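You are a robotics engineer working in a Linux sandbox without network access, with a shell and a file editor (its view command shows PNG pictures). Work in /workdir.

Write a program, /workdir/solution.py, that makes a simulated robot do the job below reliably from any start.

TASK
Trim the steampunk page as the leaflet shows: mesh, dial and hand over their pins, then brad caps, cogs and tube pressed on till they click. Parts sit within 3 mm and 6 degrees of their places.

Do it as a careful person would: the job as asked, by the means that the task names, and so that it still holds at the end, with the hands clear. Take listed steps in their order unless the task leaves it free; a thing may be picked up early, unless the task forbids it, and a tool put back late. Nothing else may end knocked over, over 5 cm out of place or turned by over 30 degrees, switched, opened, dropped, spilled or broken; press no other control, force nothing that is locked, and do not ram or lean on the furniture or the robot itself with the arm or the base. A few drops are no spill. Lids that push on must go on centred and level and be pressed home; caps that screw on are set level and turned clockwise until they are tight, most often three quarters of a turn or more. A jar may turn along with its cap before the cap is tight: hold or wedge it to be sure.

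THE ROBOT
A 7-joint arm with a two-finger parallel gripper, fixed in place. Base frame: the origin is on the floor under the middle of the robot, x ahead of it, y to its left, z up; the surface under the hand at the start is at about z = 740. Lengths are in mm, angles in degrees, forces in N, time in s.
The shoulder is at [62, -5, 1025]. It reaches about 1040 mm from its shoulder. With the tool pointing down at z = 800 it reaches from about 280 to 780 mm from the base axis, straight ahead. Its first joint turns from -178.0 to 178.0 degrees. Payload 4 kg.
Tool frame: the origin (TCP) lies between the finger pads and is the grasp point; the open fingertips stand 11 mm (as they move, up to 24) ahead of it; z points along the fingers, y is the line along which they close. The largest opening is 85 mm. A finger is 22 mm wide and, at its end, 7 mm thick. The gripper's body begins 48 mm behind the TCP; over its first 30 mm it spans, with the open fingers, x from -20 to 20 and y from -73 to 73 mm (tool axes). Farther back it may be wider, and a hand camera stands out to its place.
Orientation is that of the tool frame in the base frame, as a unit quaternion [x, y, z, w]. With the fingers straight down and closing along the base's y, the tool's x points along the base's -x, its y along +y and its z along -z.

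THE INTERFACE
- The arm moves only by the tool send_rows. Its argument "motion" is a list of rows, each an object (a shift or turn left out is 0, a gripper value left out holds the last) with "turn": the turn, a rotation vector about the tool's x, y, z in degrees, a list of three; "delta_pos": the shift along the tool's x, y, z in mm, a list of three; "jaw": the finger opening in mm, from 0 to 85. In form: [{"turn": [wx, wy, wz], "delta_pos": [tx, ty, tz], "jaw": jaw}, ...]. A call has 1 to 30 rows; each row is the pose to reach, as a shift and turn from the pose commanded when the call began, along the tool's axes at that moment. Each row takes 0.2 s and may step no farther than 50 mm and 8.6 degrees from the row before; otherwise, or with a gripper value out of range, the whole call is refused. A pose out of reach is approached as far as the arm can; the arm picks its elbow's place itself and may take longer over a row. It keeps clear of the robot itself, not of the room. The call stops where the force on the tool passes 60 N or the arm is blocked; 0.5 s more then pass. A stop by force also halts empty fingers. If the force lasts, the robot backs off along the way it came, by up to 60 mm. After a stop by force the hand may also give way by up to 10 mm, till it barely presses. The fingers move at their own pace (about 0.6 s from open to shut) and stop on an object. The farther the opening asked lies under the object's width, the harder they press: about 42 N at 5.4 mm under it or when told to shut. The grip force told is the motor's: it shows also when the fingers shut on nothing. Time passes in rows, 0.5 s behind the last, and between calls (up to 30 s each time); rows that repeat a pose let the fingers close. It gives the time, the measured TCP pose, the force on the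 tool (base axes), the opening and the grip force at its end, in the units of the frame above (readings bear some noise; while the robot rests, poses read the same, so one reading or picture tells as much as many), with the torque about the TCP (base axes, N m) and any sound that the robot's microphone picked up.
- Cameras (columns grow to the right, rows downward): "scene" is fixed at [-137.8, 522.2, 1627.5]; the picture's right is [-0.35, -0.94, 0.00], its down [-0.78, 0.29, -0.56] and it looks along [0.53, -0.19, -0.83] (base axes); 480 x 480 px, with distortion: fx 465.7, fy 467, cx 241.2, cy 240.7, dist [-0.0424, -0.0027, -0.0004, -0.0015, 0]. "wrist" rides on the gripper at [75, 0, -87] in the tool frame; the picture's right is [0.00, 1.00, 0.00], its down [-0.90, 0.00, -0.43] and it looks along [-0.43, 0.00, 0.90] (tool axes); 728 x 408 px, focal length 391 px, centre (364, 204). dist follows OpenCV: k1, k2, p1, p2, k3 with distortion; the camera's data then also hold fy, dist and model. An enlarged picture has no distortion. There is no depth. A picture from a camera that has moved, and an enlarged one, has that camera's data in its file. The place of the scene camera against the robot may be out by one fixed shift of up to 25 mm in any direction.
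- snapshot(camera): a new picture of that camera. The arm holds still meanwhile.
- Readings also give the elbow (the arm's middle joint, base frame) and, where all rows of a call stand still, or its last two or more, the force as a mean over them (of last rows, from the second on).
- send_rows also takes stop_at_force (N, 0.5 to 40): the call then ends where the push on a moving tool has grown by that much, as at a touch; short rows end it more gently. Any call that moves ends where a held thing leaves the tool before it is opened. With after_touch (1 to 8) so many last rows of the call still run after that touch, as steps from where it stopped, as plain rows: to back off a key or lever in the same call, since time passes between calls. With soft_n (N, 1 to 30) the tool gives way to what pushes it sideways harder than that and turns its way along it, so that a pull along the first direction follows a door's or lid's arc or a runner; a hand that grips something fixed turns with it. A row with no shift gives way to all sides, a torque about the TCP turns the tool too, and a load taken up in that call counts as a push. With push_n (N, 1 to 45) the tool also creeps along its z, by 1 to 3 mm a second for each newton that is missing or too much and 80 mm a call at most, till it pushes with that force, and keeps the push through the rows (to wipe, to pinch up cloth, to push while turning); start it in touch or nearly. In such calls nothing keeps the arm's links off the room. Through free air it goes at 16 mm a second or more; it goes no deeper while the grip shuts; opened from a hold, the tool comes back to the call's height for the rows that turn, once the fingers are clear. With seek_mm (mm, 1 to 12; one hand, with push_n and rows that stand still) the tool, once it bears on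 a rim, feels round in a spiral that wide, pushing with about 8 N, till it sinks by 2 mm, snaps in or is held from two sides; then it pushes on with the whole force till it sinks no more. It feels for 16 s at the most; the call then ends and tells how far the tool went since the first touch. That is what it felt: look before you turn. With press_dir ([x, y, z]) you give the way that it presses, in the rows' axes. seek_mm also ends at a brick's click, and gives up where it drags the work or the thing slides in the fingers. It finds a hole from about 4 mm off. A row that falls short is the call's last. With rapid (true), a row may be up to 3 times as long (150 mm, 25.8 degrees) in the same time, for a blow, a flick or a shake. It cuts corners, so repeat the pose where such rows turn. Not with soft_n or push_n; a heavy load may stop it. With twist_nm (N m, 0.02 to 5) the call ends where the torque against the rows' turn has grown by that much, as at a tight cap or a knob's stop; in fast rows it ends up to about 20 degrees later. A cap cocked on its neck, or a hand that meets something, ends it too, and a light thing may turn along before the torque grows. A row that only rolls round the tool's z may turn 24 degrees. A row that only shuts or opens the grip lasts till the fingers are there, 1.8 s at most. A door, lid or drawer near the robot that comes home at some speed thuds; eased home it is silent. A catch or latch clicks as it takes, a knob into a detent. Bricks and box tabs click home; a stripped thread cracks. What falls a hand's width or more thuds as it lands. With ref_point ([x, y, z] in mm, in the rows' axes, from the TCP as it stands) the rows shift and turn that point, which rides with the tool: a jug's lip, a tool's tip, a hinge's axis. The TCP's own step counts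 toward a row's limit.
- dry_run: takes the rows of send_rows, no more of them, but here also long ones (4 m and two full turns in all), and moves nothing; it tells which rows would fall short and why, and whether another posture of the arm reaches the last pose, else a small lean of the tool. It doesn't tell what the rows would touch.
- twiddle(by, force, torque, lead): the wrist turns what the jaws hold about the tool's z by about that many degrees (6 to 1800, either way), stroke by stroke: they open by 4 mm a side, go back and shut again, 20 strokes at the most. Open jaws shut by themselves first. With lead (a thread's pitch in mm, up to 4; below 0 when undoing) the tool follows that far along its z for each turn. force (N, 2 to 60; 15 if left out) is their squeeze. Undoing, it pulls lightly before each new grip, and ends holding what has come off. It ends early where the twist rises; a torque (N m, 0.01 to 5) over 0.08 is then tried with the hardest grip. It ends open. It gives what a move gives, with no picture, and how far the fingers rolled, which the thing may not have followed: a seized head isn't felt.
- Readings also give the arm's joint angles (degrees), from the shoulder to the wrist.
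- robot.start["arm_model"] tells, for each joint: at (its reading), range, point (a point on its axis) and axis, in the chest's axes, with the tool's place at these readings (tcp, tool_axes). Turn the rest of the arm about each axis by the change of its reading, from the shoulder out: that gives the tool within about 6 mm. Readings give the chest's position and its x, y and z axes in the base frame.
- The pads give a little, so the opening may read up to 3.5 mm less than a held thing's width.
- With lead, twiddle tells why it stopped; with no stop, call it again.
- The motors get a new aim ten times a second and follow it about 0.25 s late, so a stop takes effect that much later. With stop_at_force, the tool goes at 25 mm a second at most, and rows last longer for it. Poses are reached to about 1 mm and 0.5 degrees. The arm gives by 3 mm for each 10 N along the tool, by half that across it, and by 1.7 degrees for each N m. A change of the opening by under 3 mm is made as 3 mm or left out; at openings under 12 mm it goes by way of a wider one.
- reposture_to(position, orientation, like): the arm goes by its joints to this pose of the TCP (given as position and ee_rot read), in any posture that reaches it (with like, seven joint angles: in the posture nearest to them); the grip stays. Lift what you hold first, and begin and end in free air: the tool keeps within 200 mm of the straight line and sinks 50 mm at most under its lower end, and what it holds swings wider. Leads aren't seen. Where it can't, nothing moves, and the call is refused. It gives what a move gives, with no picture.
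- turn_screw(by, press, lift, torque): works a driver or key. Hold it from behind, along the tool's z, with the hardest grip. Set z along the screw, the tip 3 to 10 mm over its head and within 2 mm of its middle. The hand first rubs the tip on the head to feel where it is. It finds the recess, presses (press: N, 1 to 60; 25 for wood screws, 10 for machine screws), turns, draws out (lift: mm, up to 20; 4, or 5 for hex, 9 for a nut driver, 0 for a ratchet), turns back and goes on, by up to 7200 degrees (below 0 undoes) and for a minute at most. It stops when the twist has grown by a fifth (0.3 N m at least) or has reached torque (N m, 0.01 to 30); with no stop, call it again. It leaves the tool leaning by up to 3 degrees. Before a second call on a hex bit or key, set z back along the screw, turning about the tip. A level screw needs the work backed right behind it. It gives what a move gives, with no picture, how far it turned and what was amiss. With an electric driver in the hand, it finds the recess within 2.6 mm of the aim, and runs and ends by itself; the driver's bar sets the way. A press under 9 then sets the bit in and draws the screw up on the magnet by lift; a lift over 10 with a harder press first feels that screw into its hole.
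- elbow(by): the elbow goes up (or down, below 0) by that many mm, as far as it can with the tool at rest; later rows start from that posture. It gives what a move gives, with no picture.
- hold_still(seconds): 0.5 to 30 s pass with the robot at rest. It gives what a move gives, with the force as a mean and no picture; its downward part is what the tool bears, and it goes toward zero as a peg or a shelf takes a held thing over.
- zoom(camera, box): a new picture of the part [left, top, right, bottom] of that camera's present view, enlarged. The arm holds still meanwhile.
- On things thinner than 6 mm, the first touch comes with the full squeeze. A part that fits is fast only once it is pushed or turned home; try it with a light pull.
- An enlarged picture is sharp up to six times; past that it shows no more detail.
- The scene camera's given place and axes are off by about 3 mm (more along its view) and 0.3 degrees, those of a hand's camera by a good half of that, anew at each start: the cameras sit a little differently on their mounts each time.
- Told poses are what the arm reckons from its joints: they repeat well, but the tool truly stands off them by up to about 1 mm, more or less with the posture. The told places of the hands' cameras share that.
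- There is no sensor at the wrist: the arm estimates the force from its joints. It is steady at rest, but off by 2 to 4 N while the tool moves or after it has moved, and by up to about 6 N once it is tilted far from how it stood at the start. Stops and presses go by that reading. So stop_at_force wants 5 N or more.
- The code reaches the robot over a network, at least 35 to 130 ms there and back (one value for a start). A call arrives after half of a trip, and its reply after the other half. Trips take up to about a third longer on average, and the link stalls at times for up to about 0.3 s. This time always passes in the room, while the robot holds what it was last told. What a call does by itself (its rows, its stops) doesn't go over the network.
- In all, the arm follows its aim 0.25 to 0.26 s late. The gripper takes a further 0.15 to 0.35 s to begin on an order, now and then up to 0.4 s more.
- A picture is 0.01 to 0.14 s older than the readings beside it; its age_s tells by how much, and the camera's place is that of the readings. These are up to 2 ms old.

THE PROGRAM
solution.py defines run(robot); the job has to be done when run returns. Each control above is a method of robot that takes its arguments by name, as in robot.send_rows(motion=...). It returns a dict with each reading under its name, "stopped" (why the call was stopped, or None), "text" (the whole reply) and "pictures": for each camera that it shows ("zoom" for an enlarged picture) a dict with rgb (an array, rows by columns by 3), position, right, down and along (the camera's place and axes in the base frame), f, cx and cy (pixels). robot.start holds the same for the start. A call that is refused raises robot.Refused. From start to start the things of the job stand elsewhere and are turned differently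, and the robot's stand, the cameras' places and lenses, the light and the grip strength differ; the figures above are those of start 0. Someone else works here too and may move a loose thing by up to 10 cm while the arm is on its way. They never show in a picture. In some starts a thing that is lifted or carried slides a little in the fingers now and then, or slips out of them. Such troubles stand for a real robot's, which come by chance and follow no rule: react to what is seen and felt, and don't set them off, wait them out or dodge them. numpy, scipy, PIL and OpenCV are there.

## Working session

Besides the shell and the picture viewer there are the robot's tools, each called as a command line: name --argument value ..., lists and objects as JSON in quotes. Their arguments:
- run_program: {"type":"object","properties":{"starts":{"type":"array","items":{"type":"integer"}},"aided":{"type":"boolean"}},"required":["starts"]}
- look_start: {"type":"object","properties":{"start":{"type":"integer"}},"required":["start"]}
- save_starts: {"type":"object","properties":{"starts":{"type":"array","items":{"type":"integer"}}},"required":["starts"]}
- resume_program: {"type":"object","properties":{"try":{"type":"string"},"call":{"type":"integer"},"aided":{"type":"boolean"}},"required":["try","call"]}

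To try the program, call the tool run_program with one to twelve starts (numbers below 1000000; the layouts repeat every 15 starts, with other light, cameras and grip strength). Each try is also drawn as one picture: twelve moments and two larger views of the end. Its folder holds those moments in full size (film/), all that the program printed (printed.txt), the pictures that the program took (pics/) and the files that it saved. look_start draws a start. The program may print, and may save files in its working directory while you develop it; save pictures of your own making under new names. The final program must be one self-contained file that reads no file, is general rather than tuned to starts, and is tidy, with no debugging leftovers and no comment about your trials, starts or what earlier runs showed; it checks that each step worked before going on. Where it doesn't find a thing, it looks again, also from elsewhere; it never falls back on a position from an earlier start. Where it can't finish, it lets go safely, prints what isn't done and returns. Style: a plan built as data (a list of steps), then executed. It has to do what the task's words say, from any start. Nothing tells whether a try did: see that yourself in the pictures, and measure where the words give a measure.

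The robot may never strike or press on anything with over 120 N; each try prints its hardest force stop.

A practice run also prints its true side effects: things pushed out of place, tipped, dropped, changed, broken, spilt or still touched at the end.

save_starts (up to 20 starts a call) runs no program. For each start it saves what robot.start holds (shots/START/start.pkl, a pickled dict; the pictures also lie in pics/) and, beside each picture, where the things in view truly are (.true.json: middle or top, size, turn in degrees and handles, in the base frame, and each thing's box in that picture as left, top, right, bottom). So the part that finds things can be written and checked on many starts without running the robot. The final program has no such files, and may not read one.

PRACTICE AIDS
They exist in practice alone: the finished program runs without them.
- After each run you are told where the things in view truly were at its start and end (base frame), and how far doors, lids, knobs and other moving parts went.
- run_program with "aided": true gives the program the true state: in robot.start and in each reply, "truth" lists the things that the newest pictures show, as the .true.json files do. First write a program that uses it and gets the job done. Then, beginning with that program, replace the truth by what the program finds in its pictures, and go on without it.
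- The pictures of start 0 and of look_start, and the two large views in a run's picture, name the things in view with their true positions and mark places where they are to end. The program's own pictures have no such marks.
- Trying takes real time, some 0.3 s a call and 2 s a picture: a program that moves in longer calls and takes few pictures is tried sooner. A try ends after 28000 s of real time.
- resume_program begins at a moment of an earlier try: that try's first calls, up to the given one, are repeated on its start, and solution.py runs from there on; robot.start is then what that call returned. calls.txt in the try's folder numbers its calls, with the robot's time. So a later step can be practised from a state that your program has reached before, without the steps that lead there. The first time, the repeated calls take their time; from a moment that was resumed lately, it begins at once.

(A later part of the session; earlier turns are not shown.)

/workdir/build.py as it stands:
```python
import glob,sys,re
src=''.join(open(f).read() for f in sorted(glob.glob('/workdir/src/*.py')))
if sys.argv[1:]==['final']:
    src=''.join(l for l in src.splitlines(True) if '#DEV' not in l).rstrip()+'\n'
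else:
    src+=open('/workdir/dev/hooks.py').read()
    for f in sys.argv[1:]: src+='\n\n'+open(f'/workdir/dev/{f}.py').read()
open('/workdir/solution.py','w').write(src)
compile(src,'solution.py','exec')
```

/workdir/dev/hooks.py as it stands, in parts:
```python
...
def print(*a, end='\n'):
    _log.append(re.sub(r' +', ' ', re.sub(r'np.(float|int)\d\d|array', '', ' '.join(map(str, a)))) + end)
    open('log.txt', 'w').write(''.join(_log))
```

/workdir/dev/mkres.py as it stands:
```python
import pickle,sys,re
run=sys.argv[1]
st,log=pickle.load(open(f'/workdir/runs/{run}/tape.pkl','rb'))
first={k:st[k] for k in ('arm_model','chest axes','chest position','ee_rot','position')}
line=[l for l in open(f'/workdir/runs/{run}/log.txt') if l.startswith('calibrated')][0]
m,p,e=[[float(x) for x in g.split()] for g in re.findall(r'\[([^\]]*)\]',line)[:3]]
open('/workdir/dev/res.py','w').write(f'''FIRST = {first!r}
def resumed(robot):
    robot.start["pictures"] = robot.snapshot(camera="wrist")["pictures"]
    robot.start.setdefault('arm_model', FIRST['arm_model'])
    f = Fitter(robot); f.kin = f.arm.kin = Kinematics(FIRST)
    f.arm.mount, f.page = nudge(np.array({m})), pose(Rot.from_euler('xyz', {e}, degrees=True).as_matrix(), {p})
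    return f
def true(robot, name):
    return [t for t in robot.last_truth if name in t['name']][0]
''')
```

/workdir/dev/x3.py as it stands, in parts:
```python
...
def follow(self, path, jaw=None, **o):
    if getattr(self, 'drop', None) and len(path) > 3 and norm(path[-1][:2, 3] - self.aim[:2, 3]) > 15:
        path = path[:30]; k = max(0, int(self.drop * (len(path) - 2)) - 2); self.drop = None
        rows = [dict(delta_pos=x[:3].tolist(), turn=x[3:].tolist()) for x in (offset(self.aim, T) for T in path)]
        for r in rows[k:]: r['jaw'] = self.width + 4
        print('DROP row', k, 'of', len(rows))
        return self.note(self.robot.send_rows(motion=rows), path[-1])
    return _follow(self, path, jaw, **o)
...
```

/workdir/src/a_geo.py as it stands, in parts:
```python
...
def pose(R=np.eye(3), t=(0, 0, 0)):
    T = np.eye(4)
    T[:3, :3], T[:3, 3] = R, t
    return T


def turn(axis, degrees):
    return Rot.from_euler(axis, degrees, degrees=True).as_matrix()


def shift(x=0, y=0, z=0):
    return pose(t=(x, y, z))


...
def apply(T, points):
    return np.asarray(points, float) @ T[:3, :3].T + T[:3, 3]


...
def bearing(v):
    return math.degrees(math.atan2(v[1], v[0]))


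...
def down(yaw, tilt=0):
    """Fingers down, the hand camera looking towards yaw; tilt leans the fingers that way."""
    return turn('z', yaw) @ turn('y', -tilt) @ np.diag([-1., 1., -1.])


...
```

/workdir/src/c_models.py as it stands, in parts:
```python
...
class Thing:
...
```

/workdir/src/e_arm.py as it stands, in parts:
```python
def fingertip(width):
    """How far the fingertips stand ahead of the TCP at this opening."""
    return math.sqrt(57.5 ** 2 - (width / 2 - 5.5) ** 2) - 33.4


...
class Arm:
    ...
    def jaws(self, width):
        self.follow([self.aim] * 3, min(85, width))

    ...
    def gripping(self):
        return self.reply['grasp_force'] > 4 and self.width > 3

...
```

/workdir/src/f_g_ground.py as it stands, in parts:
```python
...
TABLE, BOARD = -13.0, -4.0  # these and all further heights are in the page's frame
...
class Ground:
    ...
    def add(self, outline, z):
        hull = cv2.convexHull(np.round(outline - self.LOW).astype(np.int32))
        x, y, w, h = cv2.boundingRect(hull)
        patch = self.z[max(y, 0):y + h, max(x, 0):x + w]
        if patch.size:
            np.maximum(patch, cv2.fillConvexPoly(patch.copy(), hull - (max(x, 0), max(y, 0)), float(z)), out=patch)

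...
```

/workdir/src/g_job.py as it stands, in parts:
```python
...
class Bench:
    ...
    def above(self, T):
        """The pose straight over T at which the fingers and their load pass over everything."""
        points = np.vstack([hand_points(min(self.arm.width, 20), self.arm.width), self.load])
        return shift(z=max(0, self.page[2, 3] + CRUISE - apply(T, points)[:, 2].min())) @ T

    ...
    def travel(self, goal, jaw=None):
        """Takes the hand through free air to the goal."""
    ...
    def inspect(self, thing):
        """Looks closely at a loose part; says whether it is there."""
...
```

```bash
cd /workdir && ls runs | tail -32 | tr '\n' ' '; for r in 019_start32 019_start37 021_start51; do echo; echo "== $r"; sed -n '/== attach mesh/,/== attach dial/p' runs/$r/log.txt | grep -v "seen\|hunch" | head -24 | cut -c1-170; done; echo; cat runs/029*/log.txt | cut -c1-220
```

```text
016_start36 016_start39 016_start42 017_start36 017_start39 018_start34 018_start36 019_start30 019_start32 019_start33 019_start37 020_start38 020_start40 020_start44 020_start54 021_start46 021_start49 021_start50 021_start51 021_start56 021_start57 022_start57 023_start57 024_start57 025_start57 026_start45 026_start52 026_start55 026_start57 027_start52 028_start52 029_start52 
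== 019_start32
== attach mesh 32.8 3
 close mesh 0.83 [-165. 65.1 4.3] tilt 0
 grip cost 1.77 ((0.0), (0.0), (61), ([ 0. , 0. , -2.89]), (4.1), (-2.9))
 pre 0.83 [ 0.2 0.1 0.2 -0.2 -0. 0. ]
 gripped [-0.8 -0.2 -0.6 0. 0.2 0. ] 50.0 16.5 [-1.2, -1.4, 4.6]
 ! stopped in row 6: the held thing left the tool; the commande [-0.4, -0.2, 0.7]
 travel 29 0 [ 26.1 -95.6 -0.6 0.2 -0.2 -149.9] [ 3. 8. -11. -17. 10. 10. 137.] stopped in row 6: the held thing left the tool; the commanded pose is now the measured one
TROUBLE it slipped out of the fingers
 close mesh 0.78 [-149.9 60.7 4.6] tilt 0
 grip cost 1.99 ((0.0), (0.0), (61), ([ 7. , 0. , -2.89]), (4.4), (-2.9))
 pre 0.86 [ 0.2 -0.1 0. -0. 0.1 0. ]
 gripped [ 0.9 -0.4 -0.6 -0. 0.4 -0.1] 50.0 20.7 [0.0, -0.8, 1.3]
 gauge 0.85 [-0.1 -0.4 -0.4] [-0.2 -0.1 0. ]
 page 0.89 [-0.1 0.1 -0. 0. 0. 0. ]
 down [0.1 0.1 3.2] [0.7, -0.6, 1.8]
 check 0.88 [ 0.2 -0.1 -0.2] [ 0.1 -0. -0.1] [-0.1 0.2 -0.1] [0.76 0.88]
== attach dial 146.1 31

== 019_start37
== attach mesh 35.1 3
 close mesh 0.83 [-165. 65. 5.2] tilt 0
 grip cost 1.75 ((0.0), (0.0), (61), ([ 0. , 0. , -2.89]), (5.1), (-2.9))
 pre 0.80 [ 0.1 -0. -0. 0.2 0. -0. ]
 gripped [-0.4 -0. -0.3 0.2 0. 0.2] 50.2 16.9 [0.2, 0.2, 0.3]
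 ! stopped in row 18: the held thing left the tool; the command [0.0, 0.6, 0.2]
 travel 29 0 [ 12.7 -45.8 0.2 0.4 -1.6 -73. ] [ 3. 4. -2. -9. 2. 6. 67.] stopped in row 18: the held thing left the tool; the commanded pose is now the measured one
TROUBLE it slipped out of the fingers
 close mesh 0.55 [-119.8 45.3 5.2] tilt 0
 close mesh 0.83 [-100.5 50.9 4.2] tilt 0
 grip cost 4.28 ((10.0), (10.0), (61), ([-10. , 0. , 1.31]), (-0.9), (-2.4))
 pre 0.82 [-0.1 -0.2 0.2 -0. -0. -0.1]
 gripped [-0.1 -0.3 -1.2 -0.3 0.1 0.1] 50.2 21.4 [0.4, 1.4, 1.4]
 gauge 0.75 [-0.2 -0.3 -0.3] [-0.5 -0.4 -0.4]
 page 0.81 [ 0.1 -0.2 -0.2 -0. 0. 0. ]
 down [0.1 0.1 1.9] [0.6, -0.1, -0.6]
 check 0.87 [ 0.1 -0.1 -0.4] [0.1 0.1 0.3] [ 0.1 -0. -0.1] [0.73 0.87]
== attach dial 170.1 41

== 021_start51
== attach mesh 35.2 2
 close mesh 0.83 [-164.9 64.8 5.2] tilt 0
 grip cost 1.75 ((0.0), (0.0), (61), ([ 0. , 0. , -2.89]), (5.1), (-2.9))
 pre 0.81 [ 0.4 -0.2 0. -0.1 0.1 0.1]
 gripped [ 0.5 0.5 0.1 0.2 -0. 0.2] 50.1 18.1 [1.7, -0.4, -0.8]
 gauge 0.77 [-0.1 0.2 0.2] [-0.2 0.4 -0.1]
 page 0.87 [-0.1 -0.2 0.1 0. 0. 0. ]
 down [0.5 0.2 3.3] [2.3, 1.4, -0.3]
 check 0.86 [ 0.6 -0.1 -0.1] [0.1 0.1 0.2] [-0.2 -0.3 -0.1] [0.75 0.86]
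== attach dial 98.5 12
== attach mesh 357.8 44
 check 0.83 [ 0.4 -0. -0.3] [-0. 0. 0.3] [0.6 0.3 0.3] [0.67 0.82]
== attach cap 364.3 45
 close cap 0.88 [117.9 -30. 2. ] tilt 0
 grip cost 0.64 ((0.0), (0.0), (24.6), ([ 3.5 , 0. , -3.59]), (1.2), (1.1))
 pre 0.84 [ 0.1 0. 0. -0.1 0. 0. ]
 gripped [-0.2 0.3 0.2 0.2 -0. -0. ] 13.2 26.0 [1.5, 0.5, -1.2]
 gauge 0.89 [0.3 0.6 0.5] [-0.1 0.1 0. ]
 page 0.83 [ 0.3 0.2 0. 0. 0. -0. ]
 down [ 0.1 -0. 0.6] [2.2, -0.3, 0.8]
 check 0.78 [0.4 0.2 1.2] [ 0.1 0.7 -0. ] [0.4 0.1 0.4] [0.8]
 elbow [ 75. 65. 36. 45. -33. 78. -95.] [165.1, 367.9, 1199.0] [ 0.5 -0.1 0.4 -0.2 0.1 -0.3] [ 69. 63. 16. 44. -15. 74. -102.] [200.1, 348.0, 1215.1]
 ! stopped in row 17: the force on the tool changed by as much [0.9, -2.4, 2.3]
 touch [0.3 0.2 1.5] [0.9, -2.4, 2.3]

50.5 -1.5  shut tip 0.2 49.7 0.6 3.0 750.0 0 | up tip 9.4 49.1 0.0 -0.3 750.0 0 |
50 -1.5  shut tip 1.0 48.8 0.6 5.6 750.0 0 | up tip 7.0 48.4 0.1 -1.2 750.0 0 |
49.5 -1.5  shut tip 0.7 50.4 0.7 2.8 750.0 0 | up tip 9.8 50.1 0.0 -0.4 750.0 0 |
49 -1.5  shut tip 0.6 49.1 0.8 3.8 750.0 0 | up tip 7.9 48.8 0.0 -0.2 750.0 0 |
48.5 -1.5  shut tip 1.6 47.2 0.5 7.3 750.0 0 | up tip 5.4 47.2 0.0 -1.5 750.0 0 |
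48 -1.5  shut tip 1.8 48.8 0.8 5.7 750.0 0 | up tip 6.0 48.4 0.1 -0.9 750.0 0 |
47.5 -1.5  shut tip 2.2 45.2 1.5 8.1 750.0 0 | ! stopped in row 4: the held thing left the tool; the commande [-1.1, 2.5, 0.8]
 up tip 1.9 47.6 0.4 0.8 750.0 0 |
50.5 -0.4  shut tip 0.3 50.4 0.0 0.4 750.0 0 | up tip 11.0 50.4 0.1 -1.3 750.0 0 |
50 -0.4  shut tip 0.3 50.4 0.0 -0.1 750.0 0 | up tip 10.4 50.4 0.1 -1.7 750.0 0 |
49.5 -0.4  shut tip 0.5 49.7 0.2 2.5 750.0 0 | up tip 9.5 49.1 0.0 -1.6 750.0 0 |
49 -0.4  shut tip 0.1 49.7 1.2 3.5 750.0 0 | up tip 9.5 49.1 0.0 0.4 750.0 0 |
48.5 -0.4  shut tip 1.3 48.4 0.7 3.5 750.0 0 | up tip 9.9 48.4 0.1 -0.3 750.0 0 |
48 -0.4  shut tip 1.3 48.8 0.8 2.1 750.0 0 | up tip 9.7 48.4 0.1 -0.1 750.0 0 |
47.5 -0.4  shut tip 1.6 47.6 0.6 3.3 750.0 0 | up tip 6.9 47.2 0.0 -0.5 750.0 0 |
```

```bash
cd /workdir && cat dev/tr.py dev/calls.py; for r in 019_start32 019_start37; do python dev/tr.py $r 'mesh patch' | head -8; done; grep -n "TROUBLE" runs/021_start51/log.txt
```

```text
exec(open('/workdir/dev/lib2.py').read())
st,log=tape(sys.argv[1]); last={}; lo,hi=(map(int,sys.argv[3:5]) if sys.argv[3:] else (0,1e9))
for i,(nm,kw,r) in enumerate(log):
    if isinstance(r,dict) and r.get('truth'):
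        x=[(tuple(t['centre']),t.get('yaw'),t.get('tilt')) for t in r['truth'] if sys.argv[2] in t['name']]
        if x and x!=last and lo<=i<=hi: print(i,r.get('t'),nm,[k for k in kw if k!='motion'],x,r.get('gripper_width')); last=x
exec(open('/workdir/dev/lib2.py').read())
st,log=tape(sys.argv[1]); lo,hi=map(int,sys.argv[2:4]); names=sys.argv[4:]
for i in range(lo,hi+1):
    nm,kw,r=log[i]
    if 'position' not in r: print(i,nm); continue
    tr=[(t['centre'],t.get('yaw'),t.get('tilt')) for t in r.get('truth') or [] if any(n in t['name'] for n in names) and norm(np.array(t['centre'][:2])-r['position'][:2])<45]
    print(i,r['t'],len(kw.get('motion',[])),{k:v for k,v in kw.items() if k not in('motion','press_dir')},np.round(r['position'],1),np.round(Rot.from_quat(r['ee_rot']).as_euler('xyz',degrees=True),1),r['contact_force'],r['gripper_width'],r.get('heard',''),tr)
0 None snapshot ['camera'] [((272.0, 612.0, 758.0), -45.0, 0)] None
37 77.5 send_rows [] [((272.0, 611.0, 765.0), -45.0, 0)] 50.0
38 78.9 send_rows [] [((272.0, 611.0, 803.0), -45.0, 0)] 50.0
39 80.4 send_rows [] [((280.0, 598.0, 758.0), -67.0, 0)] 43.9
60 119.7 send_rows [] [((280.0, 598.0, 758.0), -66.0, 0)] 50.0
61 121.1 send_rows [] [((280.0, 598.0, 766.0), -66.0, 0)] 50.0
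62 122.4 send_rows [] [((280.0, 598.0, 803.0), -66.0, 0)] 50.0
63 124.2 send_rows [] [((332.0, 509.0, 803.0), -45.0, 0)] 50.0
0 None snapshot ['camera'] [((237.0, 576.0, 758.0), -45.0, 0)] None
37 80.6 send_rows [] [((237.0, 576.0, 766.0), -45.0, 0)] 50.2
38 82.0 send_rows [] [((237.0, 576.0, 803.0), -45.0, 0)] 50.2
39 86.1 send_rows [] [((272.0, 521.0, 758.0), -145.0, 5)] 45.2
40 88.6 send_rows [] [((272.0, 521.0, 758.0), -145.0, 0)] 85.1
64 140.3 send_rows [] [((273.0, 520.0, 758.0), -146.0, 1)] 50.2
65 141.7 send_rows [] [((273.0, 520.0, 765.0), -146.0, 1)] 50.2
66 143.1 send_rows [] [((273.0, 520.0, 802.0), -146.0, 1)] 50.2
27:TROUBLE it has moved
45:TROUBLE it slipped out of the fingers
```

```bash
cd /workdir && cat > dev/x4.py <<'EOF'
def run(robot):
    f = resumed(robot); arm = f.arm; kind = f.kinds['mesh']
    t = true(robot, 'patch'); thing = Thing(kind, pose(turn('z', t['yaw']), np.add(t['centre'], (0, 0, -1)))); f.things = [thing]
    floor = f.page[2, 3] + BOARD
    def show(s):
        t = true(robot, 'patch')
        print('  ', s, 'tip %.1f' % (arm.T[2, 3] - fingertip(arm.width) - floor), arm.width, arm.reply['contact_force'], apply(inv(f.page), t['centre']).round(1), t['yaw'], t['tilt'], 'tcp', apply(inv(f.page), arm.T[:3, 3])[:2].round(1))
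    for k, (w, depth, move, rot) in enumerate([(24, 1.0, (0, -20), 0), (24, 2.5, (0, 20), 0), (24, 2.0, (-10, 0), 25), (0, 2.0, (10, 0), -25)]):
        f.inspect(thing)
        print('DRAG', w, depth, move, rot)
        yaw = bearing(thing.T[:3, 0])
        def at(d, m=(0, 0), r=0): return pose(down(yaw + r), (*(thing.T[:2, 3] + f.page[:2, :2] @ m), floor + 2 + fingertip(w) + d))
        f.travel(f.above(at(10)), w)
        arm.line(at(6), 5)
        arm.line(at(-depth), 1); show('pressed')
        arm.follow([at(-depth, np.multiply(move, s), rot * s) for s in np.linspace(0.1, 1, 10)] + [at(-depth, move, rot)]); show('dragged')
        arm.line(shift(z=30) @ arm.aim, 10); show('up')
    for k, (w, gap, axis) in enumerate([(24, 0.3, 1), (24, -0.3, 0), (0, 0.3, 0)]):
        f.inspect(thing)
        print('PUSH', w, gap, axis)
        way = thing.T[:3, axis] * (1, 1, 0) * (1 if k % 2 else -1)
        half = (25, 42)[axis]
        def at(d, s): return pose(down(bearing(way)), (*(thing.T[:3, 3] + way * (s - half - 11))[:2], floor + fingertip(w) + d))
        f.travel(f.above(at(10, -5)), w)
        arm.line(at(6, -5), 5)
        arm.line(at(gap, -5), 1); show('down')
        arm.follow([at(gap, s) for s in np.linspace(-3, 15, 10)] + [at(gap, 15)]); show('pushed')
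        arm.line(shift(z=30) @ arm.aim, 10); show('up')
EOF
python dev/mkres.py 026_start52 && python build.py res x4 main 2>&1 | tail -2; cat dev/main.py
```

```text
_run = run
def run(robot):
    robot = Tape(robot)
    try:
        _run(robot)
    except Exception:
        traceback.print_exc(); print(traceback.format_exc())
    robot.save()
```

resume_program --try "026_start52" --call 106 --aided true

```text
start 52: the program ran to its end; ended at 423 s after 76 calls; force stops 0; side effects: none; picture: runs/030_start52/film.png
truly, at the start (base frame, mm): stiffened mesh patch middle [237.0, 576.0, 758.0], turned -45.0 degrees; pocket watch dial middle [612.0, 268.0, 751.0], turned -128.0 degrees; red watch hand middle [570.0, 355.0, 753.0], turned 101.0 degrees; silver brad cap middle [387.0, 164.0, 755.0], turned -107.0 degrees; silver brad cap middle [403.0, 212.0, 755.0], turned 11.0 degrees; silver brad cap middle [354.0, 273.0, 755.0], turned 137.0 degrees; large page cog middle [60.0, 448.0, 755.0], turned 162.0 degrees; middle page cog middle [31.0, 563.0, 756.0], turned 9.0 degrees; small page cog middle [143.0, 601.0, 756.0], turned -9.0 degrees; teal glitter tube middle [138.0, 705.0, 747.0], turned -126.0 degrees; mesh-printed board page middle [308.0, 414.0, 763.0], turned -45.0 degrees; page project board middle [308.0, 414.0, 748.0], turned -45.0 degrees; page leaflet middle [497.0, 673.0, 873.0], turned -51.0 degrees
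truly, at the end (base frame, mm): stiffened mesh patch middle [192.0, 522.0, 750.0], turned -48.0 degrees; pocket watch dial middle [612.0, 268.0, 751.0], turned -128.0 degrees; red watch hand middle [570.0, 355.0, 753.0], turned 101.0 degrees; silver brad cap middle [387.0, 164.0, 755.0], turned -107.0 degrees; silver brad cap middle [403.0, 212.0, 755.0], turned 11.0 degrees; large page cog middle [60.0, 448.0, 754.0], turned 162.0 degrees; middle page cog middle [31.0, 563.0, 756.0], turned 9.0 degrees; small page cog middle [143.0, 601.0, 756.0], turned -9.0 degrees; teal glitter tube middle [138.0, 705.0, 747.0], turned -126.0 degrees; mesh-printed board page middle [308.0, 414.0, 763.0], turned -45.0 degrees; page project board middle [308.0, 414.0, 748.0], turned -45.0 degrees; page leaflet middle [497.0, 673.0, 873.0], turned -51.0 degrees
```

```bash
cd /workdir && cat runs/030*/log.txt | cut -c1-220
```

```text
 close mesh 0.83 [-159.7 -20. -2.8] tilt 0
DRAG 24 1.0 (0, -20) 0
 elbow [105. 52. 52. 89. -45. 62. -91.] [-18.9, 324.0, 1281.1] [ 0.8 -0.1 0.1 0. -0.3 -0. ] [ 89. 44. 20. 88. -18. 51. -110.] [73.0, 293.1, 1327.1]
 pressed tip 2.0 24.4 [-2.1, 2.6, 2.7] [-159.3 -19.2 -3. ] -49.0 0 tcp [-159.5 -19.8]
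 dragged tip 2.1 24.4 [-0.5, 3.3, 3.2] [-159.3 -36.2 -3. ] -49.0 0 tcp [-159.5 -39.9]
 up tip 31.2 24.4 [-1.6, 2.4, 0.5] [-159.3 -36.2 -3. ] -49.0 0 tcp [-159.7 -39.8]
 close mesh 0.79 [-160. -36.1 -3.6] tilt 0
DRAG 24 2.5 (0, 20) 0
 pressed tip 2.0 24.4 [-1.7, 0.6, 6.9] [-160. -35.5 -3. ] -49.0 0 tcp [-160.5 -35.7]
 dragged tip 1.8 24.4 [-3.5, 0.5, 8.4] [-160. -18.5 -3. ] -48.0 0 tcp [-160.6 -16. ]
 up tip 27.1 24.4 [-0.9, 2.3, -1.1] [-160. -18.5 -3. ] -48.0 0 tcp [-159.4 -16.4]
 close mesh 0.82 [-160.5 -19.3 -2.8] tilt 0
DRAG 24 2.0 (-10, 0) 25
 pressed tip 2.2 23.7 [-0.5, 1.3, 3.9] [-160. -18.5 -3. ] -48.0 0 tcp [-160.4 -18.6]
 dragged tip 2.0 23.7 [0.5, 2.1, 4.3] [-164.9 -19.2 -3. ] -42.0 0 tcp [-170.8 -18.8]
 up tip 30.5 23.7 [-0.9, 1.3, -1.1] [-164.9 -19.2 -3. ] -42.0 0 tcp [-170.7 -18.6]
 close mesh 0.78 [-165.7 -19.7 -3.7] tilt 0
DRAG 0 2.0 (10, 0) -25
 pressed tip 2.0 0.0 [-1.7, 0.2, 3.8] [-164.9 -19.2 -3. ] -42.0 0 tcp [-165.8 -19.2]
 dragged tip 1.9 0.0 [-2.3, 2.3, 2.9] [-158.6 -19.9 -3. ] -49.0 0 tcp [-156.7 -19.3]
 up tip 29.8 0.0 [-1.0, 2.1, -0.7] [-158.6 -19.9 -3. ] -49.0 0 tcp [-155.8 -19.2]
 close mesh 0.80 [-159. -20.4 -2.8] tilt 0
PUSH 24 0.3 1
 elbow [ 51. 51. -52. 96. 46. 57. 103.] [269.9, 243.8, 1296.0] [ 0.1 0.3 -0. 0.1 0.1 0.1] [ 77. 39. -6. 97. 5. 44. 136.] [126.0, 255.1, 1353.1]
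 down tip 0.2 23.7 [-2.4, 1.8, 0.2] [-158.6 -19.9 -3. ] -49.0 0 tcp [-163.1 -78.9]
 pushed tip 0.2 23.7 [-2.2, 1.1, 0.3] [-157.1 -4.4 -3. ] -49.0 0 tcp [-161.7 -58.6]
 up tip 30.4 23.7 [-2.7, 2.4, -1.5] [-157.1 -4.4 -3. ] -48.0 0 tcp [-160.9 -58.5]
 close mesh 0.82 [-158. -4.7 -2.8] tilt 0
PUSH 24 -0.3 0
 elbow [104. 54. 59. 91. -51. 65. -81.] [-16.0, 336.1, 1266.9] [-0.2 -0.1 -0. 0.2 -0.2 -0.1] [ 85. 43. 22. 90. -20. 50. -104.] [89.0, 288.1, 1330.0]
 down tip 0.1 24.4 [-0.9, 2.1, 0.7] [-157.1 -4.4 -3. ] -48.0 0 tcp [-117.5 -6.8]
 pushed tip 0.1 24.4 [-0.7, 2.3, -0.5] [-173.4 -3.7 -3. ] -48.0 0 tcp [-137.4 -6.4]
 up tip 30.0 24.4 [-0.9, 2.7, -2.5] [-173.4 -3.7 -3. ] -48.0 0 tcp [-137. -5.8]
 close mesh 0.79 [-173.6 -4. -3.5] tilt 0
PUSH 0 0.3 0
 down tip 0.4 0.0 [-0.9, 3.4, 1.0] [-173.4 -3.7 -3. ] -48.0 0 tcp [-214.3 -2.1]
 pushed tip 0.0 0.0 [-2.4, 3.9, -0.8] [-158.6 -4.4 -3. ] -48.0 0 tcp [-194.6 -2.7]
 up tip 30.5 0.0 [-1.6, 2.7, 0.1] [-157.8 -5.1 -3. ] -48.0 0 tcp [-194.3 -3.1]
```

```bash
cd /workdir && sed -n 1,45p runs/026_start52/calls.txt | cut -c1-110 | tail -22; cat > dev/x4.py <<'EOF'
def run(robot):
    f = resumed(robot); arm = f.arm; kind = f.kinds['mesh']
    thing = Thing(kind, f.page @ shift(-165, 65, 4)); f.things = [thing]
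    def show(s): print('  ', s, 'tip %.1f' % (arm.T[2, 3] - fingertip(arm.width) - floor), arm.width, arm.reply['grasp_force'], arm.reply['contact_force'][2], true(robot, 'patch')['centre'][2], true(robot, 'patch')['tilt'], end=' |')
    floor = f.page[2, 3] + 4
    f.inspect(thing); print(f.page[2, 3], thing.T[2, 3])
    for k, (depth, side) in enumerate([(-2.5, 0), (-2, 0), (-1.5, 0), (-1, 0), (-0.5, 0), (0, 0), (0.5, 0), (-2.5, 34), (-1.5, 34), (-1, 34)]):
        print(depth, side, end=' ')
        def at(w, d): return pose(down(bearing(thing.T[:3, 1])), (*apply(thing.T, (0, side, 0))[:2], floor + fingertip(w) + d))
        f.travel(f.above(at(50, 10)), 58)
        arm.line(at(50, 6), 5)
        arm.line(at(50, depth), 1)
        arm.jaws(45.5); show('shut')
        arm.line(at(50, 8), 3); show('up')
        arm.follow([at(50, 8)] * 5); show('wait')
        if arm.gripping(): arm.line(at(50, depth + 0.3), 2)
        arm.jaws(58); arm.line(shift(z=30) @ arm.aim, 10); print()
        if k % 3 == 2: f.inspect(thing)
EOF
python build.py res x4 main
```

```text
24 41.7 s zoom
25 43.5 s send_rows
26 43.6 s zoom
27 47.3 s send_rows
28 47.4 s zoom
29 54.1 s send_rows
30 54.1 s zoom
31 55.7 s send_rows
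32 55.8 s zoom
33 64.8 s send_rows
34 64.8 s zoom
35 66.5 s send_rows
36 70.2 s send_rows
37 71.8 s send_rows
38 73.1 s send_rows
39 74.5 s send_rows
40 75.9 s send_rows
41 79.7 s send_rows
42 79.7 s zoom
43 81.6 s send_rows
44 81.6 s zoom
45 83.4 s send_rows
```

resume_program --try "026_start52" --call 28 --aided true

```text
start 52: the program ran to its end; ended at 233 s after 112 calls; force stops 0; side effects: none; picture: runs/031_start52/film.png
truly, at the start (base frame, mm): stiffened mesh patch middle [237.0, 576.0, 758.0], turned -45.0 degrees; pocket watch dial middle [612.0, 268.0, 751.0], turned -128.0 degrees; red watch hand middle [570.0, 355.0, 753.0], turned 101.0 degrees; silver brad cap middle [387.0, 164.0, 755.0], turned -107.0 degrees; silver brad cap middle [403.0, 212.0, 755.0], turned 11.0 degrees; silver brad cap middle [354.0, 273.0, 755.0], turned 137.0 degrees; large page cog middle [60.0, 448.0, 755.0], turned 162.0 degrees; middle page cog middle [31.0, 563.0, 756.0], turned 9.0 degrees; small page cog middle [143.0, 601.0, 756.0], turned -9.0 degrees; teal glitter tube middle [138.0, 705.0, 747.0], turned -126.0 degrees; mesh-printed board page middle [308.0, 414.0, 763.0], turned -45.0 degrees; page project board middle [308.0, 414.0, 748.0], turned -45.0 degrees; page leaflet middle [497.0, 673.0, 873.0], turned -51.0 degrees
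truly, at the end (base frame, mm): stiffened mesh patch middle [233.0, 583.0, 758.0], turned -45.0 degrees; pocket watch dial middle [612.0, 268.0, 751.0], turned -128.0 degrees; red watch hand middle [570.0, 355.0, 753.0], turned 101.0 degrees; silver brad cap middle [387.0, 164.0, 755.0], turned -107.0 degrees; silver brad cap middle [403.0, 212.0, 755.0], turned 11.0 degrees; silver brad cap middle [354.0, 273.0, 755.0], turned 137.0 degrees; large page cog middle [60.0, 448.0, 755.0], turned 162.0 degrees; middle page cog middle [31.0, 563.0, 756.0], turned 9.0 degrees; small page cog middle [143.0, 601.0, 756.0], turned -9.0 degrees; teal glitter tube middle [138.0, 705.0, 747.0], turned -126.0 degrees; mesh-printed board page middle [308.0, 414.0, 763.0], turned -45.0 degrees; page project board middle [308.0, 414.0, 748.0], turned -45.0 degrees; page leaflet middle [497.0, 673.0, 873.0], turned -51.0 degrees
```

```bash
cd /workdir && cat runs/031*/log.txt | cut -c1-220
```

```text
 close mesh 0.84 [-165.3 64.8 5.2] tilt 0
753.13 757.1191987788147
-2.5 0  shut tip -2.9 50.1 17.2 0.4 758.0 0 | up tip 7.4 50.1 17.1 -1.7 768.0 0 | wait tip 7.5 50.1 17.1 -1.8 768.0 0 |
-2 0  shut tip -1.5 50.1 21.2 0.3 758.0 0 | up tip 8.5 50.1 21.1 -1.8 768.0 0 | wait tip 8.2 50.1 21.4 -1.7 768.0 0 |
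-1.5 0  shut tip -1.0 50.1 21.2 0.0 758.0 0 | up tip 8.3 50.1 21.7 -0.8 767.0 0 | wait tip 8.1 50.1 21.4 -0.7 767.0 0 |
 close mesh 0.80 [-165.5 65.8 4.7] tilt 0
-1 0  shut tip -1.3 50.1 21.3 -0.5 758.0 0 | up tip 8.6 50.1 20.8 -0.5 768.0 0 | wait tip 8.2 50.1 21.3 -0.6 767.0 0 |
-0.5 0  shut tip -0.3 50.1 21.7 -1.0 758.0 0 | up tip 8.5 50.1 21.4 0.8 767.0 0 | wait tip 8.2 50.1 21.3 0.8 766.0 0 |
0 0  shut tip -0.8 45.2 0.0 0.2 763.0 26 | up tip 7.4 45.2 0.1 -0.8 758.0 0 | wait tip 7.2 45.2 0.0 -0.9 758.0 0 |
 close mesh 0.84 [-172.5 66. 4.3] tilt 0
0.5 0  shut tip -0.2 46.0 0.0 0.0 759.0 9 | up tip 7.8 46.0 0.0 -0.8 758.0 0 | wait tip 7.5 46.0 0.0 -0.9 758.0 0 |
-2.5 34  shut tip -2.5 50.4 21.1 0.2 758.0 0 | up tip 7.9 50.4 20.6 -1.3 769.0 0 | wait tip 7.7 50.4 20.9 -1.3 768.0 0 |
-1.5 34  shut tip -0.3 50.1 21.0 2.2 759.0 0 | up tip 8.6 50.1 21.4 -0.6 768.0 0 | wait tip 8.3 50.1 21.5 -0.6 767.0 0 |
 close mesh 0.88 [-172.3 66.5 5.2] tilt 0
-1 34  shut tip -0.7 50.1 18.3 0.6 758.0 0 | up tip 7.9 50.1 17.9 -0.6 767.0 0 | wait tip 8.0 50.1 17.4 -0.6 767.0 0 |
```

```bash
cd /workdir && grep -n -B3 -A8 "near the robot" runs/026_start57/log.txt | cut -c1-260 | head -40; cat src/d_kin.py; grep -l "near the robot" runs/*/log.txt
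```

```text
188-== attach large cog 676.7 79
189- close large cog 0.81 [-163.5 -164.6 -0.7] tilt 12
190- grip cost 0.95 ((12.0), (0.0), (24.6), ([ 0. , 0. , -2.89]), (6.6), (6.2))
191: ! stopped in row 8: the arm was blocked (arm near the robot's [0.8, 0.3, -0.4]
192: travel [ 26. 52.6 -2.8 -4.9 -11.3 -140.5] [ 4. -1. 8. 3. -25. 4. 168.] stopped in row 8: the arm was blocked (arm near the robot's body); the commanded pose is now the measured one
193: ! stopped in row 4: the arm was blocked (arm near the robot's [-0.2, 0.5, 0.4]
194: travel [ 24.1 48.4 -2.9 -5.7 -9.3 -129.2] [ 3. -1. 7. 3. -22. 4. 153.] stopped in row 4: the arm was blocked (arm near the robot's body); the commanded pose is now the measured one
195: ! stopped in row 2: the arm was blocked (arm near the robot's [0.2, 2.0, 0.6]
196: travel [ 23.6 47.9 -2.7 -5.5 -8.9 -127.2] [ 4. -1. 8. 3. -23. 4. 151.] stopped in row 2: the arm was blocked (arm near the robot's body); the commanded pose is now the measured one
197: ! stopped in row 7: the arm was blocked (arm near the robot's [-1.6, -0.1, 0.2]
198: travel [ 17.7 36.6 -2.2 -5.9 -4.5 -97.1] [ 4. -1. 6. 2. -18. 3. 115.] stopped in row 7: the arm was blocked (arm near the robot's body); the commanded pose is now the measured one
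199-TROUBLE the hand did not get there
200- close large cog 0.73 [-163.7 -164.6 -1. ] tilt 12
201- grip cost 0.94 ((12.0), (0.0), (24.6), ([ 0. , 0. , -2.89]), (5.6), (6.2))
202- pre 0.77 [-0.2 0.2 0.1 -0. 0.1 -0. ]
203- gripped [ 0. -0.1 0. 0.2 0. -0.1] 13.5 22.2 [-2.6, 1.6, -0.5]
204-DROP row 5 of 11
205-TROUBLE it slipped out of the fingers
206- elbow [ 7. 32. -40. 84. -0. 71. 93.] [281.1, 19.0, 1382.8] [-0.2 -0.6 0.5 -0. 0.2 0.2] [ 22. 28. -14. 85. -14. 73. 105.] [241.9, 67.0, 1398.3]
# ---------------------------------------------------------------- moving

class Kinematics:
    """The arm's geometry: where the tool is for given joints, and good joints for a pose."""

    def __init__(self, start):
        m = start['arm_model']
        axes, origin = np.array(start['chest axes'], float).T, np.array(start['chest position'], float)
        self.q0 = np.radians(m['at'])
        self.limit = np.radians(m['range'])
        self.point = np.array(m['point']) @ axes.T + origin
        self.axis = np.array(m['axis']) @ axes.T
        self.axis /= norm(self.axis, axis=1)[:, None]
        self.tool = pose(Rot.from_quat(start['ee_rot']).as_matrix(), start['position'])

    def forward(self, q):
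        """Tool pose, and the points and axes of the joints."""
        turns = Rot.from_rotvec(self.axis * (q - self.q0)[:, None]).as_matrix()
        R, t = np.eye(3), np.zeros(3)
        points, axes = np.empty((7, 3)), np.empty((7, 3))
        for i in range(7):
            points[i], axes[i] = R @ self.point[i] + t, R @ self.axis[i]
            R = R @ turns[i]
            t = points[i] - R @ self.point[i]
        return pose(R, t) @ self.tool, points, axes

    def solve(self, T, q, tidy=0.0):
        """Joints near q for the pose T, or None. tidy pulls the elbow upright."""
        lo, hi = self.limit[:, 0] + np.radians(4), self.limit[:, 1] - np.radians(4)
        lo[3] += np.radians(4)
        q = np.clip(q, lo, hi)
        for k in range(40):
            now, points, axes = self.forward(q)
            err = np.r_[(T[:3, 3] - now[:3, 3]) / 400, Rot.from_matrix(T[:3, :3] @ now[:3, :3].T).as_rotvec()]
            if np.abs(err).max() < 1e-3 and (k > 6 or not tidy):
                return q
            J = np.vstack([np.cross(axes, now[:3, 3] - points).T / 400, axes.T])
            pull = np.zeros(7)
            pull[2] = -tidy * q[2] * (k < 6)
            for _ in range(2):
                step = pull + J.T @ np.linalg.solve(J @ J.T + 1e-4 * np.eye(6), err - J @ pull)
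                stuck = ((q <= lo) & (step < 0)) | ((q >= hi) & (step > 0))
                if not stuck.any():
                    break
                J[:, stuck], pull[stuck] = 0, 0
            q = np.clip(q + step * min(1, 0.5 / (np.abs(step).max() + 1e-9)), lo, hi)
        return None

    def within(self, tools):
        """Whether the arm is long enough for these tool poses."""
        wrists = tools[:, :3, 3] - tools[:, :3, 2] * norm(self.tool[:3, 3] - self.point[5])
        joints = self.point[[1, 3, 5]]
        return norm(wrists - joints[0], axis=1) < 0.993 * norm(np.diff(joints, axis=0), axis=1).sum()

    def posture(self, T):
        """The elbow-up joints for the pose T, or None."""
        wrist = T[:3, 3] - T[:3, 2] * norm(self.tool[:3, 3] - self.point[5]) - self.point[0]
        q = np.radians([np.degrees(np.arctan2(wrist[1], wrist[0])), 35, 0, 85, 0, 60, 0])
        now = self.forward(q)[0]
        best = None
        rel = now[:3, :3].T @ T[:3, :3]
        roll = np.arctan2(rel[1, 0] - rel[0, 1], rel[0, 0] + rel[1, 1]) * np.sign(self.axis[6] @ self.tool[:3, 2])
        for r in [roll] + ([-np.sign(roll) * 3.0] if abs(roll) > 2.2 else []):
            q[6] = r
            found = self.solve(T, q.copy(), tidy=1.0)
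            if found is not None and (best is None or self.strain(found) < self.strain(best)):
                best = found
        return best

    def strain(self, q):
        """How awkward a posture is: elbow swung out, joints near their ends."""
        room = np.degrees(np.minimum(q - self.limit[:, 0], self.limit[:, 1] - q))
        return abs(np.degrees(q[2])) / 30 + np.sum(np.maximum(0, 1 - room / 25) ** 2) * 2


runs/021_start57/log.txt
runs/024_start57/log.txt
runs/025_start57/log.txt
runs/026_start57/log.txt
```

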